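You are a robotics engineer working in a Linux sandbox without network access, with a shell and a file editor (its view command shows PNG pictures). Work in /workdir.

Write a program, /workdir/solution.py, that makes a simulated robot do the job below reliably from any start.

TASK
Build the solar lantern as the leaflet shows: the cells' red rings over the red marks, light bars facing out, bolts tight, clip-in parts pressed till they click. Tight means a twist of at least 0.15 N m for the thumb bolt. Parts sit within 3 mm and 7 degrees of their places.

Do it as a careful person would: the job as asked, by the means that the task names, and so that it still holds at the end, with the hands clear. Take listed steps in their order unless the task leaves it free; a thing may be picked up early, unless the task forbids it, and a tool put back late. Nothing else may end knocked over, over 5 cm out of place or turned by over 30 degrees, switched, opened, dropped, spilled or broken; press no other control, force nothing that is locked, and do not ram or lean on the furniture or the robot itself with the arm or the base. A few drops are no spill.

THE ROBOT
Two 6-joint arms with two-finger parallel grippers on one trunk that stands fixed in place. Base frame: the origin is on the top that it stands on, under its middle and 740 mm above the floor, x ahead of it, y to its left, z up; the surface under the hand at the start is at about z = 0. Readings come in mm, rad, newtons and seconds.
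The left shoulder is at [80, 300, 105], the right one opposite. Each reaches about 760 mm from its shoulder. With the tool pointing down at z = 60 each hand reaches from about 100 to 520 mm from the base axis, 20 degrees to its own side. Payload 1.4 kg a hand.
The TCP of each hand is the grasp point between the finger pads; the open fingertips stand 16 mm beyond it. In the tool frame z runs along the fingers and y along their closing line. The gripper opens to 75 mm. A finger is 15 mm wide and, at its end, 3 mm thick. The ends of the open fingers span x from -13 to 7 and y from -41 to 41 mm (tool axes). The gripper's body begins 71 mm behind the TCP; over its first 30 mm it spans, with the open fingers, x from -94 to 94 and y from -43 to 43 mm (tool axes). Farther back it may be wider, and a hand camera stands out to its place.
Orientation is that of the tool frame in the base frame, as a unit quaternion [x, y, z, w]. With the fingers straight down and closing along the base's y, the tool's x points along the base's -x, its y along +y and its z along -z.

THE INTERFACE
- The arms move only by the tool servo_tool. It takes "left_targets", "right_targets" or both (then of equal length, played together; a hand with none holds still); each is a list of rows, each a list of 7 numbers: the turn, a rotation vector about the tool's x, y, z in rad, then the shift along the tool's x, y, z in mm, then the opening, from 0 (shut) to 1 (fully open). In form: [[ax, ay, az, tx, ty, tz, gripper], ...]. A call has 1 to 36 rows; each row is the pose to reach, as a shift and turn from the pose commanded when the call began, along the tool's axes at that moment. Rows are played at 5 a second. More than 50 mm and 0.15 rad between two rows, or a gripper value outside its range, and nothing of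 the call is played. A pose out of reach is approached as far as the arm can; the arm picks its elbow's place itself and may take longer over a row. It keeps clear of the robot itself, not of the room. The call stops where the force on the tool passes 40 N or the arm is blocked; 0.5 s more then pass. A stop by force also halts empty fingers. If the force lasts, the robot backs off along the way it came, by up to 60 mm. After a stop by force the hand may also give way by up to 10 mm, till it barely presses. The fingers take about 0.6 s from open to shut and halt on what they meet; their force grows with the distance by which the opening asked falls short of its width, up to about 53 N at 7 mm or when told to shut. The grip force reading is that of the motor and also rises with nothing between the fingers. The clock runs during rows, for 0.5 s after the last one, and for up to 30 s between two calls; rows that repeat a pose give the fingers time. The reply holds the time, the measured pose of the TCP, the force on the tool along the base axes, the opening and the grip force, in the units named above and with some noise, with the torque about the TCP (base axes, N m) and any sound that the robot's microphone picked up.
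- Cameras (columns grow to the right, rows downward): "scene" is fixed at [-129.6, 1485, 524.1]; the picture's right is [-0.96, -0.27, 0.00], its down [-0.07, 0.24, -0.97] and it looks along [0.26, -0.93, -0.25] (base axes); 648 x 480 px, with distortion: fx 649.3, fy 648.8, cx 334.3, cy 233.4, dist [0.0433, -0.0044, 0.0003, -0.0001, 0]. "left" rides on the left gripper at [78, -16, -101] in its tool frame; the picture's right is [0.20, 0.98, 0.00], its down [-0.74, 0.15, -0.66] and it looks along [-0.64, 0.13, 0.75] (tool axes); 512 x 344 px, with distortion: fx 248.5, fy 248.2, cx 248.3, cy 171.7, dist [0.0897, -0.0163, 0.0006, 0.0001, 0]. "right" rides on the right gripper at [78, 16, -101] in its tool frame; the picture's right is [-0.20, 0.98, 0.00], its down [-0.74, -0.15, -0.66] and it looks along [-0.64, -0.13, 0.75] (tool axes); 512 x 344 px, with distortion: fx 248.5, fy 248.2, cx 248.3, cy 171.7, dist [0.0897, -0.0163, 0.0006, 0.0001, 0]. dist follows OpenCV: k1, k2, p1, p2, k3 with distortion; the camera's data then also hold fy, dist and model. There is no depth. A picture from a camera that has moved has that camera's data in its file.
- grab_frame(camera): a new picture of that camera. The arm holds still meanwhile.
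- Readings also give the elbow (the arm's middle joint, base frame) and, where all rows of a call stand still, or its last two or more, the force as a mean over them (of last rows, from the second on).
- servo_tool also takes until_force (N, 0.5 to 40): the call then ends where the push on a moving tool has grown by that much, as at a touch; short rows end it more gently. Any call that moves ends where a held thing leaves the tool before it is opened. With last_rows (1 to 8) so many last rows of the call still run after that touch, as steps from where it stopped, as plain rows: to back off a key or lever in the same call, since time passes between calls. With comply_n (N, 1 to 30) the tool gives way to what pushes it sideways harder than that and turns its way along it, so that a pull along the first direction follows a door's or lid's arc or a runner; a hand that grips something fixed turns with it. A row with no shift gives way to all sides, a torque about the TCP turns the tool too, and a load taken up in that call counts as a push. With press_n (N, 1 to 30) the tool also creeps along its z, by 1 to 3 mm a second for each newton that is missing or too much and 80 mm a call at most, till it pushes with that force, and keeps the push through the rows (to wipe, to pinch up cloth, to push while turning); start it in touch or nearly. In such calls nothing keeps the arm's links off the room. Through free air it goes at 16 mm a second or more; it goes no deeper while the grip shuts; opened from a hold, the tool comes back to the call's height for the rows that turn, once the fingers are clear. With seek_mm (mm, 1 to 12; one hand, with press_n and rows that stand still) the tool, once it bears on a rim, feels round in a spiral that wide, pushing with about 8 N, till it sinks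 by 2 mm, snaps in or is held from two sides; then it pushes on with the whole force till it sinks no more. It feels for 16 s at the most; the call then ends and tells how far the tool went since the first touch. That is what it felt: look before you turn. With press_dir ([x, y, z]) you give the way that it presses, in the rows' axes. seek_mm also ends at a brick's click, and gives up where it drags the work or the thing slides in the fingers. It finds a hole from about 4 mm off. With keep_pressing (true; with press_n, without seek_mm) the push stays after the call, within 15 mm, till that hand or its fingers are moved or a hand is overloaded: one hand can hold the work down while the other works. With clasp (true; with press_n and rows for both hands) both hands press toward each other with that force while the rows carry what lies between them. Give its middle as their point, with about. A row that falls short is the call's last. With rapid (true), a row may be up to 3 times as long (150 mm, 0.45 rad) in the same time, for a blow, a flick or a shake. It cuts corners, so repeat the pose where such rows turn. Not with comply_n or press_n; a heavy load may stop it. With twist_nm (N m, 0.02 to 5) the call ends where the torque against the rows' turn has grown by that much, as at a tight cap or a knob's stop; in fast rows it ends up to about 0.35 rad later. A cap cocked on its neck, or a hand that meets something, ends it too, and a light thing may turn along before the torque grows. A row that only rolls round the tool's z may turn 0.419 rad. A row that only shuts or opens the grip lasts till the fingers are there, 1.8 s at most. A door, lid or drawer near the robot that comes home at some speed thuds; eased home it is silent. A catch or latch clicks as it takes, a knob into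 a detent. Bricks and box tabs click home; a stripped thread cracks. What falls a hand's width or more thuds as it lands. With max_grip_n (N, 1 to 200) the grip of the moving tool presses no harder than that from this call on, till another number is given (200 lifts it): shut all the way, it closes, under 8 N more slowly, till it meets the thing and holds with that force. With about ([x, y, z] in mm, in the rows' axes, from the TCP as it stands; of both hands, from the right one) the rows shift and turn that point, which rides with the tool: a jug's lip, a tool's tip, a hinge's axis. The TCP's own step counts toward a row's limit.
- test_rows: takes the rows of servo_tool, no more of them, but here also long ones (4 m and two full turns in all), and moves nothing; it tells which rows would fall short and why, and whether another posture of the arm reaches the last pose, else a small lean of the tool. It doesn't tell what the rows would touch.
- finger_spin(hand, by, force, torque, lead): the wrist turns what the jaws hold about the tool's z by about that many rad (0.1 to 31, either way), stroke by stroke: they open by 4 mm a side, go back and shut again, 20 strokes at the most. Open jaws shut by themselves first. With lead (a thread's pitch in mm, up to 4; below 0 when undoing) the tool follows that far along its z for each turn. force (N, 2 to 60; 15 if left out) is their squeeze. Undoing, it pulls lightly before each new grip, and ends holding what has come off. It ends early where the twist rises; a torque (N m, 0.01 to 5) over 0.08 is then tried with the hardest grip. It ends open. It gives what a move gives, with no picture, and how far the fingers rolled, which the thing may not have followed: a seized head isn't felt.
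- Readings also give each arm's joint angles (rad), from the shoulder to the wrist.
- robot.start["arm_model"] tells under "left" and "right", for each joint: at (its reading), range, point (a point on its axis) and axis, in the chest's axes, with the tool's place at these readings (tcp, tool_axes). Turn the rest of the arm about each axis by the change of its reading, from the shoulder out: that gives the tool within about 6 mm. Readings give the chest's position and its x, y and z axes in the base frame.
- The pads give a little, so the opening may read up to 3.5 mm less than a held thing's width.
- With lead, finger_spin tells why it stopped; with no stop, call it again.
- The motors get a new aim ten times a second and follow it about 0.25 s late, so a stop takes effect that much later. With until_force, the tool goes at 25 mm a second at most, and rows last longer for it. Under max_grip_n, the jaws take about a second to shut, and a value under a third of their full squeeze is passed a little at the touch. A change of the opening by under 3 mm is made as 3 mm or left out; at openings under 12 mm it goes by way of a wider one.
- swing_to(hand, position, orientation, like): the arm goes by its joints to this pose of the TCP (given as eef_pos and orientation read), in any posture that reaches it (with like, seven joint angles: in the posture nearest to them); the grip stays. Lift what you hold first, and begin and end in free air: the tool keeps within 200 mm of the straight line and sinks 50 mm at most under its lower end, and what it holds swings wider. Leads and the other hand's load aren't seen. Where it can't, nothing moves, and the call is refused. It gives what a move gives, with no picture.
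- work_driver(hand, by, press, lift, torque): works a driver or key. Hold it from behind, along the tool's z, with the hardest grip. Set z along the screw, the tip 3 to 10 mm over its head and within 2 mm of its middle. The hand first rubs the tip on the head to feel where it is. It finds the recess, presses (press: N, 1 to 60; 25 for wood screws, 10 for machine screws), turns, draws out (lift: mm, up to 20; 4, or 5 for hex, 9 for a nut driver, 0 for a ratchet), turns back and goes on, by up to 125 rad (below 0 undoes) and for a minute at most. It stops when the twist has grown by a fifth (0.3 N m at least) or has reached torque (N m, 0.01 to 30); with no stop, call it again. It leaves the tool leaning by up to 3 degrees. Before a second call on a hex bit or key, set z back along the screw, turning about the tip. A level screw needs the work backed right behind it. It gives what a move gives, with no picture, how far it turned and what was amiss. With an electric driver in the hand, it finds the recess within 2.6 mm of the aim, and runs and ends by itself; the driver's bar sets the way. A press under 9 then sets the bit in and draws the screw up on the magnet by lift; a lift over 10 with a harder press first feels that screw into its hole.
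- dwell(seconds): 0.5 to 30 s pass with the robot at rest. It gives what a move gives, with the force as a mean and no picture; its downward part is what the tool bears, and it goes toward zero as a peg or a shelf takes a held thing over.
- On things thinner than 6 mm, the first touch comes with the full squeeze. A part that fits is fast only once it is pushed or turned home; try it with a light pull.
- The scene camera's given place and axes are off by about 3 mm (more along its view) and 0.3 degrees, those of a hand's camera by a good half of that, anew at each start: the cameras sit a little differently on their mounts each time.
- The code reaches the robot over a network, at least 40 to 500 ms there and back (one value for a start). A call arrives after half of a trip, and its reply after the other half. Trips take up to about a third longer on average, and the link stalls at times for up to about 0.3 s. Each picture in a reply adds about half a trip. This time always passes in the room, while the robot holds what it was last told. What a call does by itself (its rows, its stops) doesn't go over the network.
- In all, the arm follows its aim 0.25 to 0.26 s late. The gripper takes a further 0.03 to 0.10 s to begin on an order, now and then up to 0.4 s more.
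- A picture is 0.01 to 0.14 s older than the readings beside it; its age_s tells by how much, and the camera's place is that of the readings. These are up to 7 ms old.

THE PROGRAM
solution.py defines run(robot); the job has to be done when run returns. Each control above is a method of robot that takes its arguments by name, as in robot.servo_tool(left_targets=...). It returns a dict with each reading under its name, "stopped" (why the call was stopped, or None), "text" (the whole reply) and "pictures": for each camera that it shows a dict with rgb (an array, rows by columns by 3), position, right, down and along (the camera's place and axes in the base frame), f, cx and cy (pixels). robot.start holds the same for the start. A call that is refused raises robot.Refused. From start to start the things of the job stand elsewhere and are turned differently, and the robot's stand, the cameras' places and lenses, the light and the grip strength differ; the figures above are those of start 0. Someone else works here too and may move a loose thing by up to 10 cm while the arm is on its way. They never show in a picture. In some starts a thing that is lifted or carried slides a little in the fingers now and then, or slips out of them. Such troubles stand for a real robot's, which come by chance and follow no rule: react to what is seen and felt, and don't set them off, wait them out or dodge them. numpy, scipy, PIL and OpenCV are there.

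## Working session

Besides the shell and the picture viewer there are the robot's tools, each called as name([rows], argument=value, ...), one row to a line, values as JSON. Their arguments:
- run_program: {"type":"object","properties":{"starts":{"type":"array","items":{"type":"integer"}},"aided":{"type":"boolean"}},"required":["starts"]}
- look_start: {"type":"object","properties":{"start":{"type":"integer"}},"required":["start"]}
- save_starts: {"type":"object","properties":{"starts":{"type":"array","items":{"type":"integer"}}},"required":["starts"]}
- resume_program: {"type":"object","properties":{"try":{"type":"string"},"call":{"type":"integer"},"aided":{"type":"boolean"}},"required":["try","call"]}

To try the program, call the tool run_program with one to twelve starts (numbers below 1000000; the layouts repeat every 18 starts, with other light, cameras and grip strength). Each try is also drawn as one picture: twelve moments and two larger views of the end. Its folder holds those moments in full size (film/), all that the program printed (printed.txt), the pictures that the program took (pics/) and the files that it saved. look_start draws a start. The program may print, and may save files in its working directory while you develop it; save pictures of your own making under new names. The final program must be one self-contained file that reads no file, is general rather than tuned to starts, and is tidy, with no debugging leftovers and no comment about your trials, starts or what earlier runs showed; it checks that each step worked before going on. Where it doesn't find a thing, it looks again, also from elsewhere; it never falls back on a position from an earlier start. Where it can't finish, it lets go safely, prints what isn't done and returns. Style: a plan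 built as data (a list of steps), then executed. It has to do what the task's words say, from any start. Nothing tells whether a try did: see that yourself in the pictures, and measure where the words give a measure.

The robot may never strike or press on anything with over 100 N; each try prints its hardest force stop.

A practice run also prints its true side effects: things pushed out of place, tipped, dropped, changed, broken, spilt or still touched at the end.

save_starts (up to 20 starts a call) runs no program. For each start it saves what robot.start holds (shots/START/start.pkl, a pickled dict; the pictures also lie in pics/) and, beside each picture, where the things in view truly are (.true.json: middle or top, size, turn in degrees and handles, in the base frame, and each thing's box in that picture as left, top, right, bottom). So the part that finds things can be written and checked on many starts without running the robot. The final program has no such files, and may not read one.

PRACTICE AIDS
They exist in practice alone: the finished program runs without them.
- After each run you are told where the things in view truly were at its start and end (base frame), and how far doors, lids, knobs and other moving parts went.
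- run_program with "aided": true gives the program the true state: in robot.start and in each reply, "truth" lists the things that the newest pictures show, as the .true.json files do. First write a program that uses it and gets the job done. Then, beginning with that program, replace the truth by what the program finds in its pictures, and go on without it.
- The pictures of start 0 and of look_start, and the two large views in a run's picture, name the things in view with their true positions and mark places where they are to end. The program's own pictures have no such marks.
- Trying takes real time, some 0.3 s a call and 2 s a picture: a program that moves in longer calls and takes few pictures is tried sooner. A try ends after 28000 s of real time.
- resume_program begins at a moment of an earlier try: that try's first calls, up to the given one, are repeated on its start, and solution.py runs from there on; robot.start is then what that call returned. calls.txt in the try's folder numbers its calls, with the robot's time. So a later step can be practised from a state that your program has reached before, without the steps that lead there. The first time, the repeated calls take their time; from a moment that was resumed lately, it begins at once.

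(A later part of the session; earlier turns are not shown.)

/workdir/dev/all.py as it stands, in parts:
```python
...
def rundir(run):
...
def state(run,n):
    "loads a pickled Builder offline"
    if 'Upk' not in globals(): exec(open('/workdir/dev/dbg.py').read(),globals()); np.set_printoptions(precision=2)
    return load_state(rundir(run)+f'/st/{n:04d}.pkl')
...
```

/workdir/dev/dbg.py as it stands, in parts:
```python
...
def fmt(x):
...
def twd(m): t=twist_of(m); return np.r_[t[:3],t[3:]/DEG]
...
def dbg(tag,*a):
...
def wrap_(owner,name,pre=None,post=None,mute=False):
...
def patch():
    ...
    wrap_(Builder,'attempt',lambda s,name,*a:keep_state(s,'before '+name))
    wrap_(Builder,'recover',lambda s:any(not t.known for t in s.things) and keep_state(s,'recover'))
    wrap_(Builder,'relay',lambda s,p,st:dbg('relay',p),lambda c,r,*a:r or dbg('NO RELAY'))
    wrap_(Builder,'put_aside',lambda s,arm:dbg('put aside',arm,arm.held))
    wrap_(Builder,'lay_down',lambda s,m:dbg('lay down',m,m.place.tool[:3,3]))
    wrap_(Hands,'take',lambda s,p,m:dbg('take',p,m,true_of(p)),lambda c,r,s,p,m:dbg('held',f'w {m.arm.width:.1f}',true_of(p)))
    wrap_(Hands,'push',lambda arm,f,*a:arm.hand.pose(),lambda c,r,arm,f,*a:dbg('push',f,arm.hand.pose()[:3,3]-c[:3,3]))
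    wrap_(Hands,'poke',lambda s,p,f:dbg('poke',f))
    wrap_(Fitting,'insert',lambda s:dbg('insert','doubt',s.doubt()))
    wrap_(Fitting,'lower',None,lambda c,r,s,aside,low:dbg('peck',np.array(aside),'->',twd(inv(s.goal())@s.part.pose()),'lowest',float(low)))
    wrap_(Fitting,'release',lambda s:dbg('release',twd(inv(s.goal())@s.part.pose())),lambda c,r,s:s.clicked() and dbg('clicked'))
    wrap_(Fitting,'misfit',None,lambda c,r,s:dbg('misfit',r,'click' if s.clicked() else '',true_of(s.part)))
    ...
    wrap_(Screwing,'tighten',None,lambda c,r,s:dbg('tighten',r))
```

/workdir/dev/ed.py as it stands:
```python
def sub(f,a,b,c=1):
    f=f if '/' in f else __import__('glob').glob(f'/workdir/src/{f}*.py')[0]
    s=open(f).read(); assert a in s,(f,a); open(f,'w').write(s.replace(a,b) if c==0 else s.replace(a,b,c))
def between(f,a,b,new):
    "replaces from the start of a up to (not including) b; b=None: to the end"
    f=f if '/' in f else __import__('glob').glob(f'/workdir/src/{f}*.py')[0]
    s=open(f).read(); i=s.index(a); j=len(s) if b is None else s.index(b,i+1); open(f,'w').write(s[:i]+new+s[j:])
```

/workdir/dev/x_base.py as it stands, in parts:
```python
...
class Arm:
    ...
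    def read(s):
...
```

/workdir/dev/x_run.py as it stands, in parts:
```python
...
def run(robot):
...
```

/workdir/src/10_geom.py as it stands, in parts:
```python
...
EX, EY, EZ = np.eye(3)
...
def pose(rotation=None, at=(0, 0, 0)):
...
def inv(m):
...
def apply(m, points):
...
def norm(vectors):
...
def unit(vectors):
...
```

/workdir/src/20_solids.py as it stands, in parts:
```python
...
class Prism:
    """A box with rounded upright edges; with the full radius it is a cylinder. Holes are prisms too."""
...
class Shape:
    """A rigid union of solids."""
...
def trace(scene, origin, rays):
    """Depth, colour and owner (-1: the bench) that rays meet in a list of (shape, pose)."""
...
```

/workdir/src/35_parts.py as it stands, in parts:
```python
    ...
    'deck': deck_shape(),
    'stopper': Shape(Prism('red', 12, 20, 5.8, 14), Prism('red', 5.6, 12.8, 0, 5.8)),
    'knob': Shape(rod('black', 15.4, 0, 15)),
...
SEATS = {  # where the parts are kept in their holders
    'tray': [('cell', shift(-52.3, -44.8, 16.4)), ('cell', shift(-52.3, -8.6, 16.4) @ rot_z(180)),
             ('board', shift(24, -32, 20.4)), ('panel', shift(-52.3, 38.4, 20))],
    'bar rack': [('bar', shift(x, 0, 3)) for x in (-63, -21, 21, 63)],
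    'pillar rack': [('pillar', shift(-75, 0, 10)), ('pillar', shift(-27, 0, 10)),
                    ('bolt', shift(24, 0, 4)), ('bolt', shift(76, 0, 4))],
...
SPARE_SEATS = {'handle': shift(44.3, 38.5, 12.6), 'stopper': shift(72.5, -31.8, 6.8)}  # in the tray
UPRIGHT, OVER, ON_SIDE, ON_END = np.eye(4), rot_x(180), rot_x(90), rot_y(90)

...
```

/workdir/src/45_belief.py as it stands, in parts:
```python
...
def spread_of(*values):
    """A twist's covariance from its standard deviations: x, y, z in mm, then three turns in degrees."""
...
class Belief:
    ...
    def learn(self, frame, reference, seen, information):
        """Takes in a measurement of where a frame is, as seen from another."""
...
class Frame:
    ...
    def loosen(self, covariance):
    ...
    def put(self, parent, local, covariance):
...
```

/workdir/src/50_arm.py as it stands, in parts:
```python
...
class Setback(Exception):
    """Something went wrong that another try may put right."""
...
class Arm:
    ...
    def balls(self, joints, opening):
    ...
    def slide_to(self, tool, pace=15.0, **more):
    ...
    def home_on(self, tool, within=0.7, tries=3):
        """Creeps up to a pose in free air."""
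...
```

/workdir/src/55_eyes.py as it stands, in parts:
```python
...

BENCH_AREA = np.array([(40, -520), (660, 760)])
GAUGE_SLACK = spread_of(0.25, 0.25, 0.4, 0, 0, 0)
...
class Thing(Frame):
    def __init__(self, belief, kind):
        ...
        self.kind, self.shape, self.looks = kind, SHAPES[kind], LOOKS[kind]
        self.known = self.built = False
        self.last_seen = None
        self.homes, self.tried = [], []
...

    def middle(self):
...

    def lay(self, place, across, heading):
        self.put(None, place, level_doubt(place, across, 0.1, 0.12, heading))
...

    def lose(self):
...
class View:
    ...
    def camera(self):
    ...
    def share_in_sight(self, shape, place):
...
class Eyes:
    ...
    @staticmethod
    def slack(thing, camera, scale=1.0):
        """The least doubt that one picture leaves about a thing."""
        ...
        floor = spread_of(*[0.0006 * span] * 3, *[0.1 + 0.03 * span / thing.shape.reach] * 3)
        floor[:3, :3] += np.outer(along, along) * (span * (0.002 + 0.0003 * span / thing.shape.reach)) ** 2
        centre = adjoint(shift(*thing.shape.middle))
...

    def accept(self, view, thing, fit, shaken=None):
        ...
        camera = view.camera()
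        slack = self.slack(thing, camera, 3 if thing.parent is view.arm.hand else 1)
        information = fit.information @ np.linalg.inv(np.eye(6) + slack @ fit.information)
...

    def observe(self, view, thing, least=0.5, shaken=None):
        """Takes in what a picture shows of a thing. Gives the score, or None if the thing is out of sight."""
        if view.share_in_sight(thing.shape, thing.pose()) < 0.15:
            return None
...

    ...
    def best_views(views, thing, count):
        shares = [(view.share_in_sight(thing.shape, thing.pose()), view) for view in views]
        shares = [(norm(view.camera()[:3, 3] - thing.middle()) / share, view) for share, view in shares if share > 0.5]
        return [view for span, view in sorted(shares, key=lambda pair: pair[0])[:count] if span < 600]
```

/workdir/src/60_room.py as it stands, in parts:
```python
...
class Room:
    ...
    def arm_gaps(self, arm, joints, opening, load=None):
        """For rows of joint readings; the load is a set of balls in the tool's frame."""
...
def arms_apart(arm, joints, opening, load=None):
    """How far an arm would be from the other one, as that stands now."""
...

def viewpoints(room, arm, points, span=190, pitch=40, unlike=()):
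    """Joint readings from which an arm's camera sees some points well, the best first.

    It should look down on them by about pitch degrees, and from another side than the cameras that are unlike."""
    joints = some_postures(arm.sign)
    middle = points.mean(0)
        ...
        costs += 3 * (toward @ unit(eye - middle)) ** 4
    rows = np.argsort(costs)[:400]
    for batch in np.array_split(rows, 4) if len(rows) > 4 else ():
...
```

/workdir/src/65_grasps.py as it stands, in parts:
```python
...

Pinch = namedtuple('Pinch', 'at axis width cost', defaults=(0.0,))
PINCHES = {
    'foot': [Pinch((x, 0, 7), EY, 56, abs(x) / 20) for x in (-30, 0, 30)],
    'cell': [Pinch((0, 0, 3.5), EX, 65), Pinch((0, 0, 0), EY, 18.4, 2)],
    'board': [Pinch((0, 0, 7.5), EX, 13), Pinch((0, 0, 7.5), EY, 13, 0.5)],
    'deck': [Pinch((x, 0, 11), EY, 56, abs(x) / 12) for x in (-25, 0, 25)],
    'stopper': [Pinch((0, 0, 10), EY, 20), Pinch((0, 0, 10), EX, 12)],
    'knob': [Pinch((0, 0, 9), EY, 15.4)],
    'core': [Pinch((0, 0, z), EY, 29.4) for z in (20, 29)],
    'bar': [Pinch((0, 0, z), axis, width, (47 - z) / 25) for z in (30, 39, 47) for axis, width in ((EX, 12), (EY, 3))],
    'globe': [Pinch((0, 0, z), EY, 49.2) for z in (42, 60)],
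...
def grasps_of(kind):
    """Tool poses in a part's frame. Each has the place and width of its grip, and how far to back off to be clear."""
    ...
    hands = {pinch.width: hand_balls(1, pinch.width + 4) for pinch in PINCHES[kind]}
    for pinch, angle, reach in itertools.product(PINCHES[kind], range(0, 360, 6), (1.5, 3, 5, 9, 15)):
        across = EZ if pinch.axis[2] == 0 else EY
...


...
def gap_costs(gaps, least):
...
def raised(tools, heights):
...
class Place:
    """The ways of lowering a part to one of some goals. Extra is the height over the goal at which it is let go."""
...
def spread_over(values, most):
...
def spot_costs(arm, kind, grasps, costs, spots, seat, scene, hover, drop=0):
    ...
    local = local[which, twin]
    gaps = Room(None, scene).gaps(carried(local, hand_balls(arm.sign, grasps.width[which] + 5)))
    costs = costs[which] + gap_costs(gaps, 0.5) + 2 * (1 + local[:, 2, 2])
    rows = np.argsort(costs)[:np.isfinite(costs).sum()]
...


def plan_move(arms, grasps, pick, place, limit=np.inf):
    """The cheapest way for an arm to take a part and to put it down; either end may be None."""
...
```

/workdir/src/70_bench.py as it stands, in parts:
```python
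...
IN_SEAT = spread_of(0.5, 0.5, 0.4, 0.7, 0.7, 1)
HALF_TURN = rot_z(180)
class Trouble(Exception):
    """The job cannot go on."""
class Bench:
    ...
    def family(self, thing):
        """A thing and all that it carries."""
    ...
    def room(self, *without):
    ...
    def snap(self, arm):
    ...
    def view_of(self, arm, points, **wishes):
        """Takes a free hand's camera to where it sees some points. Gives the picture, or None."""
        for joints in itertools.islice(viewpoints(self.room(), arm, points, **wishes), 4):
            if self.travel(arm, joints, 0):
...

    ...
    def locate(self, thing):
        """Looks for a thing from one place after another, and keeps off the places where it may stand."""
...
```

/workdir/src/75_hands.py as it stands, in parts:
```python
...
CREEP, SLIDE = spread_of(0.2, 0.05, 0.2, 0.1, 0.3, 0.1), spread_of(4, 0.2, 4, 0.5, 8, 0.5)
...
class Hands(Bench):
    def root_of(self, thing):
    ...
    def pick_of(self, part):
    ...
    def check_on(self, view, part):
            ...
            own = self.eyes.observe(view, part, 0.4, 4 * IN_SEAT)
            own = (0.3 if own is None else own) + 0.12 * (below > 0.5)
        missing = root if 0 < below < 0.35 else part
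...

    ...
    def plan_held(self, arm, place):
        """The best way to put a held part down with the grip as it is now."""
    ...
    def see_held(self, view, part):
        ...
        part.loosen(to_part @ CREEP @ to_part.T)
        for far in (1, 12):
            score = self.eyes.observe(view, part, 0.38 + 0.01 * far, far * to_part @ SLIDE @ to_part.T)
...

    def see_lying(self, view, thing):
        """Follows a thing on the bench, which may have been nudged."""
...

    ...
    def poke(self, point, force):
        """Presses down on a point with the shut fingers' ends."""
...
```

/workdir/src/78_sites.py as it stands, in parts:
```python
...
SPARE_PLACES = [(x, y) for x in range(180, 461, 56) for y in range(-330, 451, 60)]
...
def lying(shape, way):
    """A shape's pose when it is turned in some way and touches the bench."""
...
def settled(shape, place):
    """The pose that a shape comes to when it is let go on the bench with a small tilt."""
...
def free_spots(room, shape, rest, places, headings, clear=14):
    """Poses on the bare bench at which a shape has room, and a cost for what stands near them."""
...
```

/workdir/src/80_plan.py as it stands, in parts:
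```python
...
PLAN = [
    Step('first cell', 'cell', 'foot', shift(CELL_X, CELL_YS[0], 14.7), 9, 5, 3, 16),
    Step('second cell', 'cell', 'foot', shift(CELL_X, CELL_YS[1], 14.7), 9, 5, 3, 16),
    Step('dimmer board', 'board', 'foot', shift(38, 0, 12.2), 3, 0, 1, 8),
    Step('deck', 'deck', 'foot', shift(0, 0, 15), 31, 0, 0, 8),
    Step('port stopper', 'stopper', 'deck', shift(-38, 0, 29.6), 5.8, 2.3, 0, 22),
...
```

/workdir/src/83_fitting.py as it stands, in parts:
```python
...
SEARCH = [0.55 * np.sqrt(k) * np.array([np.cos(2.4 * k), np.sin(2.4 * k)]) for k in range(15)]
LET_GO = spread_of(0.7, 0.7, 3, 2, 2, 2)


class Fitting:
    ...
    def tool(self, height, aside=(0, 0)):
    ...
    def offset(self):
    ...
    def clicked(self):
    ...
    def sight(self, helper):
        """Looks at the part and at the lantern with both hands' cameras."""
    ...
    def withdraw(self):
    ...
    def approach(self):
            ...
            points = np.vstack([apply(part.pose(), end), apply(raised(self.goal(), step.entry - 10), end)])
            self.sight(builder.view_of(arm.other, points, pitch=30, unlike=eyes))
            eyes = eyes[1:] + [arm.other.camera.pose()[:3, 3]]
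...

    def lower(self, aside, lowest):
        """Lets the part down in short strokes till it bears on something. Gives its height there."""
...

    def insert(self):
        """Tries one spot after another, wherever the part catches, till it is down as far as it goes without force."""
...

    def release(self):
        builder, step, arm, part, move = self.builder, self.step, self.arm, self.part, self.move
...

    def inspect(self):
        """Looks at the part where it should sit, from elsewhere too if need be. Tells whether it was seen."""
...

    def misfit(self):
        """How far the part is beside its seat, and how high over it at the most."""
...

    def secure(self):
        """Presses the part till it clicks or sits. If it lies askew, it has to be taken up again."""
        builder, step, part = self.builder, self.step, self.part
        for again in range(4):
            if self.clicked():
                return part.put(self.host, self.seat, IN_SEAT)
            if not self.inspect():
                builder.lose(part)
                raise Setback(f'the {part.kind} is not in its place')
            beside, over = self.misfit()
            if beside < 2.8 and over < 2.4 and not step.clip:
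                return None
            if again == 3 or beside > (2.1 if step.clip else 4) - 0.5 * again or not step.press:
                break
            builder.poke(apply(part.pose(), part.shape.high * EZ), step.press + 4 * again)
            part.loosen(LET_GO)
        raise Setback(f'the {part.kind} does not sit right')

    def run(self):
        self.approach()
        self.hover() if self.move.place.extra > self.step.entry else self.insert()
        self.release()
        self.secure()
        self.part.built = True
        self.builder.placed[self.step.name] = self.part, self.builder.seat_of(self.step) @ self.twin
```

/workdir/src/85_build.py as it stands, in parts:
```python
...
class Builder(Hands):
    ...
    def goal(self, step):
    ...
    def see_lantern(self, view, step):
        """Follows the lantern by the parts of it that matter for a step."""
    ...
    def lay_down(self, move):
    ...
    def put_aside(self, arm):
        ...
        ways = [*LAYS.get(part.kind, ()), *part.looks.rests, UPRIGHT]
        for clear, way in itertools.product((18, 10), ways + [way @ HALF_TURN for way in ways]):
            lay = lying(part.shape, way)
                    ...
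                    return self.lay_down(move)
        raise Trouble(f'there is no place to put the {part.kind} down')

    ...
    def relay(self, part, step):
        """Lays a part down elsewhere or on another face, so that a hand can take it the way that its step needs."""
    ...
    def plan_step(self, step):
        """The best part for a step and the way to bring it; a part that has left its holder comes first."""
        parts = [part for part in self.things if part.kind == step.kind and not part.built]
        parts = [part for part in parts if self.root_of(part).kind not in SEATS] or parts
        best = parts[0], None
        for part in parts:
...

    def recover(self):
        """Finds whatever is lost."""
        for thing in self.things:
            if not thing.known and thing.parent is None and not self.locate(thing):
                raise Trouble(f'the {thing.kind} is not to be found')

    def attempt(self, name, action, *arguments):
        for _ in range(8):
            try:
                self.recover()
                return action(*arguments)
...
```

View /tmp/a.png

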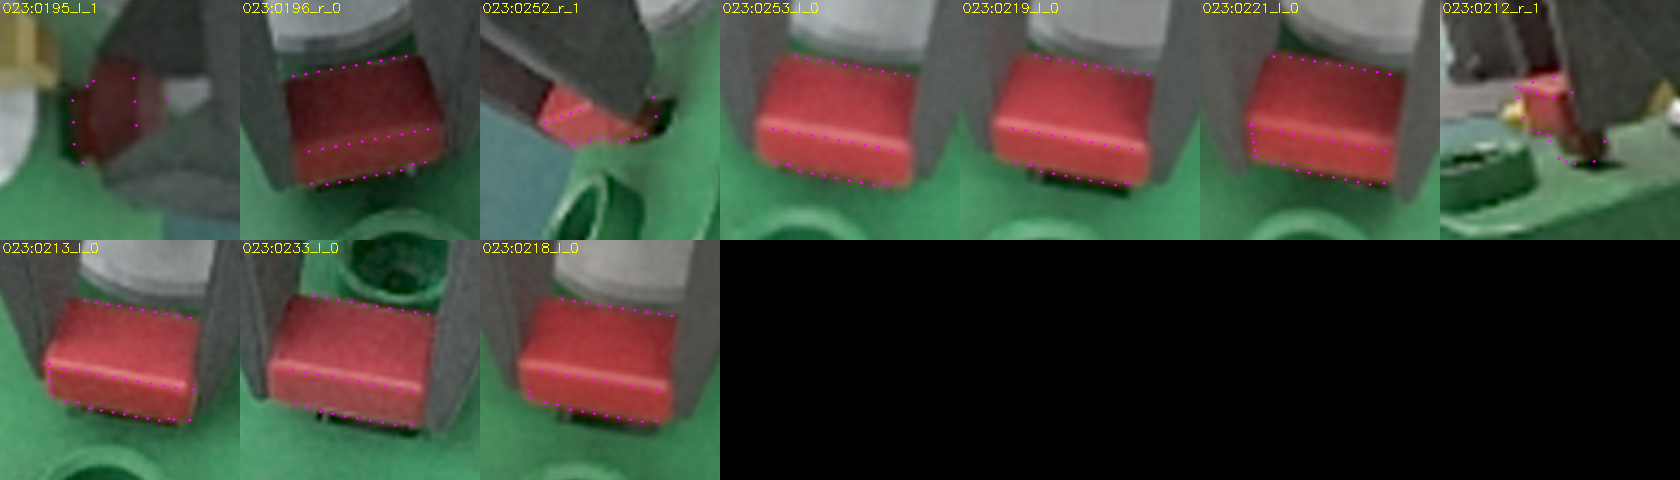

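```bash
cd /workdir && cp -r src bak/src_023 && for s in 6 10; do awk '/STATE before solar panel/{f=1} f && /peck|release|push|poke|misfit|click/' runs/023_start$s/dbg.txt | cut -c1-90; done; cat > /tmp/e.py <<'E'
exec(open('dev/ed.py').read())
sub('35',"Shape(Prism('red', 12, 20, 5.8, 14), Prism('red', 5.6, 12.8, 0, 5.8))","Shape(Prism('red', 11.6, 19.8, 6, 13.8), Prism('red', 5.6, 12.8, 0, 6))")
sub('35',"UPRIGHT, OVER, ON_SIDE","FACES = {'bar': -EY, 'panel': EZ}  # the telling side of flat parts\nUPRIGHT, OVER, ON_SIDE")
# eyes
sub('55',"[(40, -520), (660, 760)]","[(-50, -520), (660, 760)]")
sub('55',"self.known = self.built = False\n        self.last_seen = None","self.known = self.built = self.sought = False\n        self.last_seen = None")
sub('55',"self.known = self.built = False\n        self.last_seen, self.lead","self.known = self.built = self.sought = False\n        self.last_seen, self.lead")
sub('55',"    def lay(self, place,","""    def facing(self):
        return self.pose()[:3, :3] @ FACES[self.kind] if self.kind in FACES else None

    def edge_on(self, eye):
        return self.kind in FACES and abs(self.facing() @ unit(eye - self.middle())) < 0.3

    def lay(self, place,""")
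sub('55',"if view.share_in_sight(thing.shape, thing.pose()) < 0.15:","if view.share_in_sight(thing.shape, thing.pose()) < 0.15 or thing.edge_on(view.camera()[:3, 3]):")
sub('55',"def slack(thing, camera, scale=1.0):","def slack(thing, camera, scale=1.0, depth=1.0):")
sub('55',"(span * (0.002 + 0.0003 * span / thing.shape.reach)) ** 2","(depth * span * (0.002 + 0.0003 * span / thing.shape.reach)) ** 2")
sub('55',"slack = self.slack(thing, camera, 3 if thing.parent is view.arm.hand else 1)","slack = self.slack(thing, camera, 3, 2) if thing.parent is view.arm.hand else self.slack(thing, camera)")
sub('55',"for share, view in shares if share > 0.5]","for share, view in shares\n                  if share > 0.5 and not thing.edge_on(view.camera()[:3, 3])]")
# viewpoints
sub('60',"pitch=40, unlike=()):","pitch=40, unlike=(), facing=None):")
sub('60',"and from another side than the cameras that are unlike.\"\"\"","and from another side than the cameras that are unlike.\n    A flat part is best seen from the side that it is facing.\"\"\"")
between('60',"    rows = np.argsort(costs)[:400]",None,"""    if facing is not None:
        costs += 7 * np.exp(-(toward @ facing / 0.45) ** 2) - 0.8 * np.sign(toward @ facing)
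    others = arm.other.balls(arm.other.joints, arm.other.width)
    rows = np.argsort(costs)[:750]
    for batch in np.array_split(rows, 3) if len(rows) > 3 else ():
        batch = batch[arms_apart(arm, joints[batch], arm.opening) > 60]
        batch = batch[room.arm_gaps(arm, joints[batch], arm.opening) > 17][:70]
        for k in batch:
            rays, ranges = unit(points - eyes[k]), norm(points - eyes[k])
            along = np.clip(rays @ (others[:, :3] - eyes[k]).T, 0, ranges[:, None])
            hidden = (norm(eyes[k] + along[..., None] * rays[:, None] - others[:, :3]) < others[:, 3]).any(1)
            hidden |= trace(room.scene, eyes[k], rays)[0] < ranges - 12
            costs[k] += 9 * (hidden & shown[k]).mean()
        yield from joints[batch[np.argsort(costs[batch])][:3]]
""")
sub('70',"points, **wishes), 4):","points, **wishes), 6):")
# grasps
sub('65',"Pinch = namedtuple('Pinch', 'at axis width cost', defaults=(0.0,))","Pinch = namedtuple('Pinch', 'at axis width cost pitch', defaults=(0.0, 6))")
sub('65',"[Pinch((0, 0, 10), EY, 20), Pinch((0, 0, 10), EX, 12)]","[Pinch((0, 0, 10), EY, 20, pitch=3), Pinch((0, 0, 10), EX, 12, pitch=12)]")
sub('65',"[Pinch((0, 0, z), axis, width, (47 - z) / 25) for z in (30, 39, 47) for axis, width in ((EX, 12), (EY, 3))]","[Pinch((0, 0, z), axis, width, cost + (47 - z) / 25) for z in (30, 39, 47)\n            for axis, width, cost in ((EX, 12, 0), (EY, 3, 2))]")
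sub('65',"    for pinch, angle, reach in itertools.product(PINCHES[kind], range(0, 360, 6), (1.5, 3, 5, 9, 15)):","    leans = [(pinch, angle) for pinch in PINCHES[kind] for angle in range(0, 360, pinch.pitch)]\n    for (pinch, angle), reach in itertools.product(leans, (1.5, 3, 5, 9, 15)):")
sub('65',"grasps.width[which] + 5)))\n    costs = costs[which] + gap_costs(gaps, 0.5)","grasps.width[which] + 6)))\n    costs = costs[which] + gap_costs(gaps, 0.9)")
# hands
between('75',"        for far in (1, 12):","    def see_lying","        self.eyes.observe(view, part, 0.39, to_part @ SLIDE @ to_part.T)\n\n")
sub('75',"own = (0.3 if own is None else own) + 0.12 * (below > 0.5)","own = (0.35 if own is None else own) + 0.12 * (below > 0.5)")
# build
between('85',"        for clear, way in itertools.product((18, 10)","        raise Trouble(f'there is no place","""        for (clear, drop), way in itertools.product(((18, 0), (10, 6), (6, 24)), ways + [way @ HALF_TURN for way in ways]):
            lay = lying(part.shape, way)
            frames, costs = free_spots(room, part.shape, lay, SPARE_PLACES, range(0, 360, 30), clear)
            rows = np.argsort(costs + norm(frames[:, :2, 3] - arm.base[:2, 3] - (260, 0)) / 150)
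            for batch in np.array_split(frames[rows[:240]], 4) if len(rows) > 4 else ():
                move = self.plan_held(arm, Place(room, part.kind, batch @ lay, 22 + drop, drop))
                if move:
                    return self.lay_down(move)
""")
sub('85',"""        parts = [part for part in parts if self.root_of(part).kind not in SEATS] or parts
""","""        if not any(part.known for part in parts) and not any(self.locate(self.root_of(part)) for part in parts):
            raise Trouble(f'the {step.kind} is not to be found')
        parts = [part for part in parts if part.known]
        parts = [part for part in parts if self.root_of(part).kind not in SEATS] or parts
""")
between('85',"    def recover(self):","    def attempt(","""    def recover(self):
        \"\"\"Looks for whatever has been lost.\"\"\"
        for thing in self.things:
            if not thing.known and thing.parent is None and not thing.sought:
                self.locate(thing)
                thing.sought = True
        if not self.foot.known and not self.locate(self.foot):
            raise Trouble('the foot is not to be found')

""")
# fitting
sub('83',"LET_GO = spread_of(0.7, 0.7, 3, 2, 2, 2)\n","LET_GO = spread_of(0.7, 0.7, 3, 2, 2, 2)\nFELT_KINDS = ('stopper', 'knob')  # too small for the hand's own camera to tell how far out they sit\n")
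sub('83',"pitch=30, unlike=eyes))","pitch=30, unlike=eyes, facing=part.facing()))")
between('83',"    def insert(self):","    def release(self):",'''    def feel(self):
        """Sets the part on the rim beside its seat, which tells how it sits in the fingers."""
        belief, part, entry = self.builder.belief, self.part, self.step.entry
        aside = 4.5 * self.builder.foot.pose()[:2, 1]
        self.arm.slide_to(self.tool(entry + 5, aside), 3)
        miss = entry - self.lower(aside, entry - 6)
        if abs(miss) < 5:
            up, ray = part.pose()[2, :3], unit(apply(inv(part.pose()), self.arm.camera.pose()[:3, 3]))
            part.loosen(block_diag(miss ** 2 * np.outer(ray, ray), np.zeros((3, 3))))
            belief.learn(part, self.host, inv(self.host.pose()) @ raised(part.pose(), miss),
                         block_diag(np.outer(up, up) / 0.7 ** 2, np.zeros((3, 3))))
        self.arm.slide_to(raised(self.arm.hand.pose(), 5), 3)

    def astray(self):
        """A bar can go down outside its slot without meeting anything."""
        return self.step.kind == 'bar' and self.offset() @ self.part.facing() > 1.3

    def insert(self):
        """Tries one spot after another, wherever the part catches, till it is down as far as it goes without force."""
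        step, arm = self.step, self.arm
        lowest = max(self.move.place.extra, step.clip)
        lowest += np.clip((step.entry - lowest) / 2, 1.5, 4 if step.clip else 2.5)
        caught, drift = step.entry, np.zeros(2)
        self.part.homes.append((self.host, self.seat))
        if step.kind in FELT_KINDS:
            self.feel()
        for count, spot in enumerate(SEARCH):
            aside = spot - np.clip(drift, -2, 2)
            arm.slide_to(self.tool(caught + 2.5, aside), 3)
            if count % 4 == 3:
                self.sight(self.builder.snap(arm.other))
            arm.home_on(self.tool(caught + 2.5, aside), 0.6, 1)
            caught = self.lower(aside, lowest)
            drift = 0.6 * drift + 0.2 * (self.offset()[:2] - aside)
            if self.astray():
                caught = step.entry
            elif caught <= lowest or self.clicked():
                return
        self.withdraw()
        raise Setback(f'the {step.kind} does not go in')

    def hover(self):
        """Where the fingers cannot lead a part into its seat, they hold it over it, just clear of touching."""
        height, aside = self.lower((0, 0), 0) + 1.5, np.zeros(2)
        self.arm.slide_to(self.tool(height + 1), 2)
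        self.sight(self.builder.snap(self.arm.other))
        for count in range(24):
            if norm(self.offset()[:2]) < 0.45 + 0.025 * count and -1 < self.offset()[2] - height < 2:
                break
            self.arm.slide_to(self.tool(height + 5, aside), 3)
            self.arm.slide_to(self.tool(height + 0.3, aside), 2, free=False)
            aside -= 0.35 * self.offset()[:2]

''')
between('83',"    def inspect(self):","    def misfit(self):",'''    def inspect(self, afresh):
        """Looks at the part where it should sit, from elsewhere too if need be. Tells whether it was seen."""
        builder, part = self.builder, self.part
        arms = [self.arm, self.arm.other]
        eyes, scores = [arm.camera.pose()[:3, 3] for arm in arms if afresh], [0]
        for count, arm in enumerate(2 * arms):
            points = apply(part.pose(), spread_over(part.shape.skin, 30))
            stay = count < 2 and not afresh
            view = builder.snap(arm) if stay else builder.view_of(arm, points, pitch=35, unlike=eyes, facing=part.facing())
            if view:
                eyes.append(view.camera()[:3, 3])
                try:
                    builder.see_lantern(view, self.step)
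                    scores.append(builder.eyes.observe(view, part, 0.38) or 0)
                except Setback:
                    builder.recover()
            if count and max(scores) > 0.5:
                break
        return max(scores) > 0.38

''')
between('83',"    def secure(self):","    def run(self):",'''    def secure(self):
        """Presses the part till it clicks or sits. If two looks show it askew, it has to be taken up again."""
        builder, step, part = self.builder, self.step, self.part
        pokes, doubted = 0, False
        while not self.clicked():
            seen = self.inspect(doubted)
            beside, over = self.misfit()
            if seen and beside < 2.8 and over < 2.4 and not step.clip:
                return
            if seen and step.press and pokes < 3 and beside < (2.1 if step.clip else 4) - 0.5 * pokes:
                builder.poke(apply(part.pose(), part.shape.high * EZ), step.press + 4 * pokes)
                part.loosen(LET_GO)
                pokes += 1
            elif not doubted:
                part.put(self.host, self.seat, 2 * LET_GO)
                doubted = True
            elif seen:
                raise Setback(f'the {part.kind} does not sit right')
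            else:
                builder.lose(part)
                raise Setback(f'the {part.kind} is not in its place')
        part.put(self.host, self.seat, IN_SEAT)

''')
sub('dev/dbg.py',"    wrap_(Fitting,'insert',","    wrap_(Fitting,'feel',lambda s:s.part.local,lambda c,r,s:dbg('felt',twd(inv(c)@s.part.local)))\n    wrap_(Fitting,'insert',")
E
python3 /tmp/e.py && cat > /tmp/t1.py <<'E'
exec(open('/workdir/dev/all.py').read())
b=state('23:7',180); print(len(grasps_of('stopper').cost))
def sd(self,part,goal):
    place = Place(self.room(*self.family(part)), part.kind, [goal], 22, 0)
    move = plan_move(self.arms, grasps_of(part.kind), self.pick_of(part), place)
    if move: print('  move',fmt(move),goal[:2,3], 'tilt',round(np.degrees(np.arccos(goal[2,2])))); part.lay(settled(part.shape,goal),1,1)
    return bool(move)
Builder.set_down=sd
for s,n in ((7,180),(2,None),(1,None),(3,None),(8,None),(10,None)):
    n=n or int([l for l in open(rundir(f'23:{s}')+'/dbg.txt') if 'before port stopper' in l][0].split()[0])
    b=state(f'23:{s}',n); t=time.time(); print(s)
    for _ in range(4):
        part,move=b.plan_step(PLAN[4])
        if move or not b.relay(part,PLAN[4]): break
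    print('  final',move and fmt(move),round(time.time()-t))
E
python3 /tmp/t1.py
```

```text
786 peck [0 0] -> [1.3 0.2 3.2 0.9 -0.9 -0.1] lowest 0.00
795 release [-0.4 -1.5 5.1 -0.2 0.2 -0.1]
800 misfit [1.80 1.01]  no truth
800 poke 22
809 push 22 [-0.2 0.1 -1.5]
832 peck [0. 0.] -> [-2.6 -0.4 4. -0.5 0.5 -0.4] lowest 4.50
832 release [-2.6 -0.4 4. -0.5 0.5 -0.4]
834 push 22 [-0.8 -0.8 -2.6]
836 push 28 [-2.2 0.1 -0.7]
839 clicked
702 peck [0 0] -> [1.4 0.4 2.9 -0.4 -0.9 0.1] lowest 0.00
707 release [0.  0.2 4.4 -0.1 0.1 0. ]
712 misfit [0.41 0.82]  no truth
712 poke 22
718 push 22 [-0.4 1.5 -2.3]
738 peck [0. 0.] -> [-0.6 -0.4 2.5 0.2 -0.1 -0.2] lowest 4.50
738 release [-0.6 -0.4 2.5 0.2 -0.1 -0.2]
740 push 22 [-1.2 0.2 -2. ]
743 clicked
750
7
  move left c6.0 w20 | lean 0 x0 o38 c0.9 | lean 0 x0 o32 c0.8 [348. 390.] tilt 90
  move left c9.8 w20 | lean 33 x0 o26 c4.3 | lean 48 x0 o32 c1.5 [180. -90.] tilt 9
  final right c5.2 w20 | lean 0 x0 o38 c0.6 | lean 0 x0 o32 c1.2 17
2
  move left c8.8 w20 | lean 45 x0 o38 c3.5 | lean 36 x0 o32 c1.4 [460. 330.] tilt 9
  final left c5.3 w20 | lean 0 x0 o38 c0.7 | lean 0 x0 o32 c1.2 9
1
  move left c6.0 w20 | lean 0 x0 o38 c1.2 | lean 0 x0 o32 c1.1 [460. 390.] tilt 90
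  move left c8.3 w20 | lean 33 x0 o38 c2.1 | lean 48 x0 o32 c2.3 [180. -90.] tilt 9
  final right c5.2 w20 | lean 0 x0 o38 c0.6 | lean 0 x0 o32 c1.2 17
3
  move left c6.7 w20 | lean 15 x0 o38 c1.2 | lean 15 x0 o32 c1.4 [ 180. -210.] tilt 90
  move left c9.8 w20 | lean 36 x0 o38 c2.2 | lean 49 x0 o32 c3.7 [ 236. -210.] tilt 5
  final right c5.2 w20 | lean 0 x0 o38 c0.7 | lean 0 x0 o32 c1.2 19
8
  move left c6.0 w20 | lean 0 x0 o38 c0.9 | lean 0 x0 o32 c0.8 [348. 330.] tilt 90
  move left c7.6 w20 | lean 33 x0 o38 c2.3 | lean 48 x0 o32 c1.4 [348. 330.] tilt 9
  final left c5.2 w20 | lean 0 x0 o38 c0.6 | lean 0 x0 o32 c1.2 9
10
  move left c7.2 w20 | lean 3 x0 o38 c2.3 | lean 3 x0 o32 c1.3 [292. 390.] tilt 90
  move left c7.8 w20 | lean 36 x0 o38 c2.1 | lean 49 x0 o32 c1.9 [404. 330.] tilt 5
  final left c5.2 w20 | lean 0 x0 o38 c0.6 | lean 0 x0 o32 c1.2 12
```

```bash
cd /workdir && ls && wc -l src/* && cat dev/x_run.py && cat dev/mk.sh
```

```text
__pycache__
bak
dev
pics
runs
shots
solution.py
src
start0
   106 src/10_geom.py
   235 src/20_solids.py
   286 src/30_vision.py
   109 src/35_parts.py
   111 src/40_kinematics.py
   132 src/45_belief.py
   204 src/50_arm.py
   268 src/55_eyes.py
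    76 src/57_clutter.py
   172 src/60_room.py
   263 src/65_grasps.py
   204 src/70_bench.py
   122 src/75_hands.py
    40 src/78_sites.py
    25 src/80_plan.py
   195 src/83_fitting.py
   107 src/84_screwing.py
   214 src/85_build.py
     9 src/90_run.py
  2878 total
RESUME=None
plain_run,plain_init=run,Builder.__init__
QUICK=True
def quick():
    sweep=Screwing.sweep
    def few(s): s.n=getattr(s,'n',0)+1; return sweep(s) and s.n<2
    Screwing.sweep=few; Screwing.tighten=lambda s:True
def run(robot):
    if QUICK: quick()
    R=Rec(robot); patch()
    wrap_(Builder,'__init__',None,lambda c,r,s,robot:DBG.update(b=s))
    try:
        if RESUME:
            b=load_state(RESUME)
            for step in PLAN:
                if step.name not in b.placed: b.attempt(step.name,b.do,step)
            b.stand_back()
        else: plain_run(R)
    except Exception: dbg('CRASH',traceback.format_exc()); print(traceback.format_exc()[-600:])
    finally:
        R.save()
        if DBG['b']: keep_state(DBG['b'],'end')
#!/bin/bash
# builds solution.py from src and the given dev files
cd /workdir; python3 - "$@" <<'P'
import glob,sys
open('solution.py','w').write('\n\n'.join(open(f).read() for f in sorted(glob.glob('src/*.py'))+['dev/'+a+'.py' for a in sys.argv[1:]]))
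P
python3 -m py_compile solution.py
```

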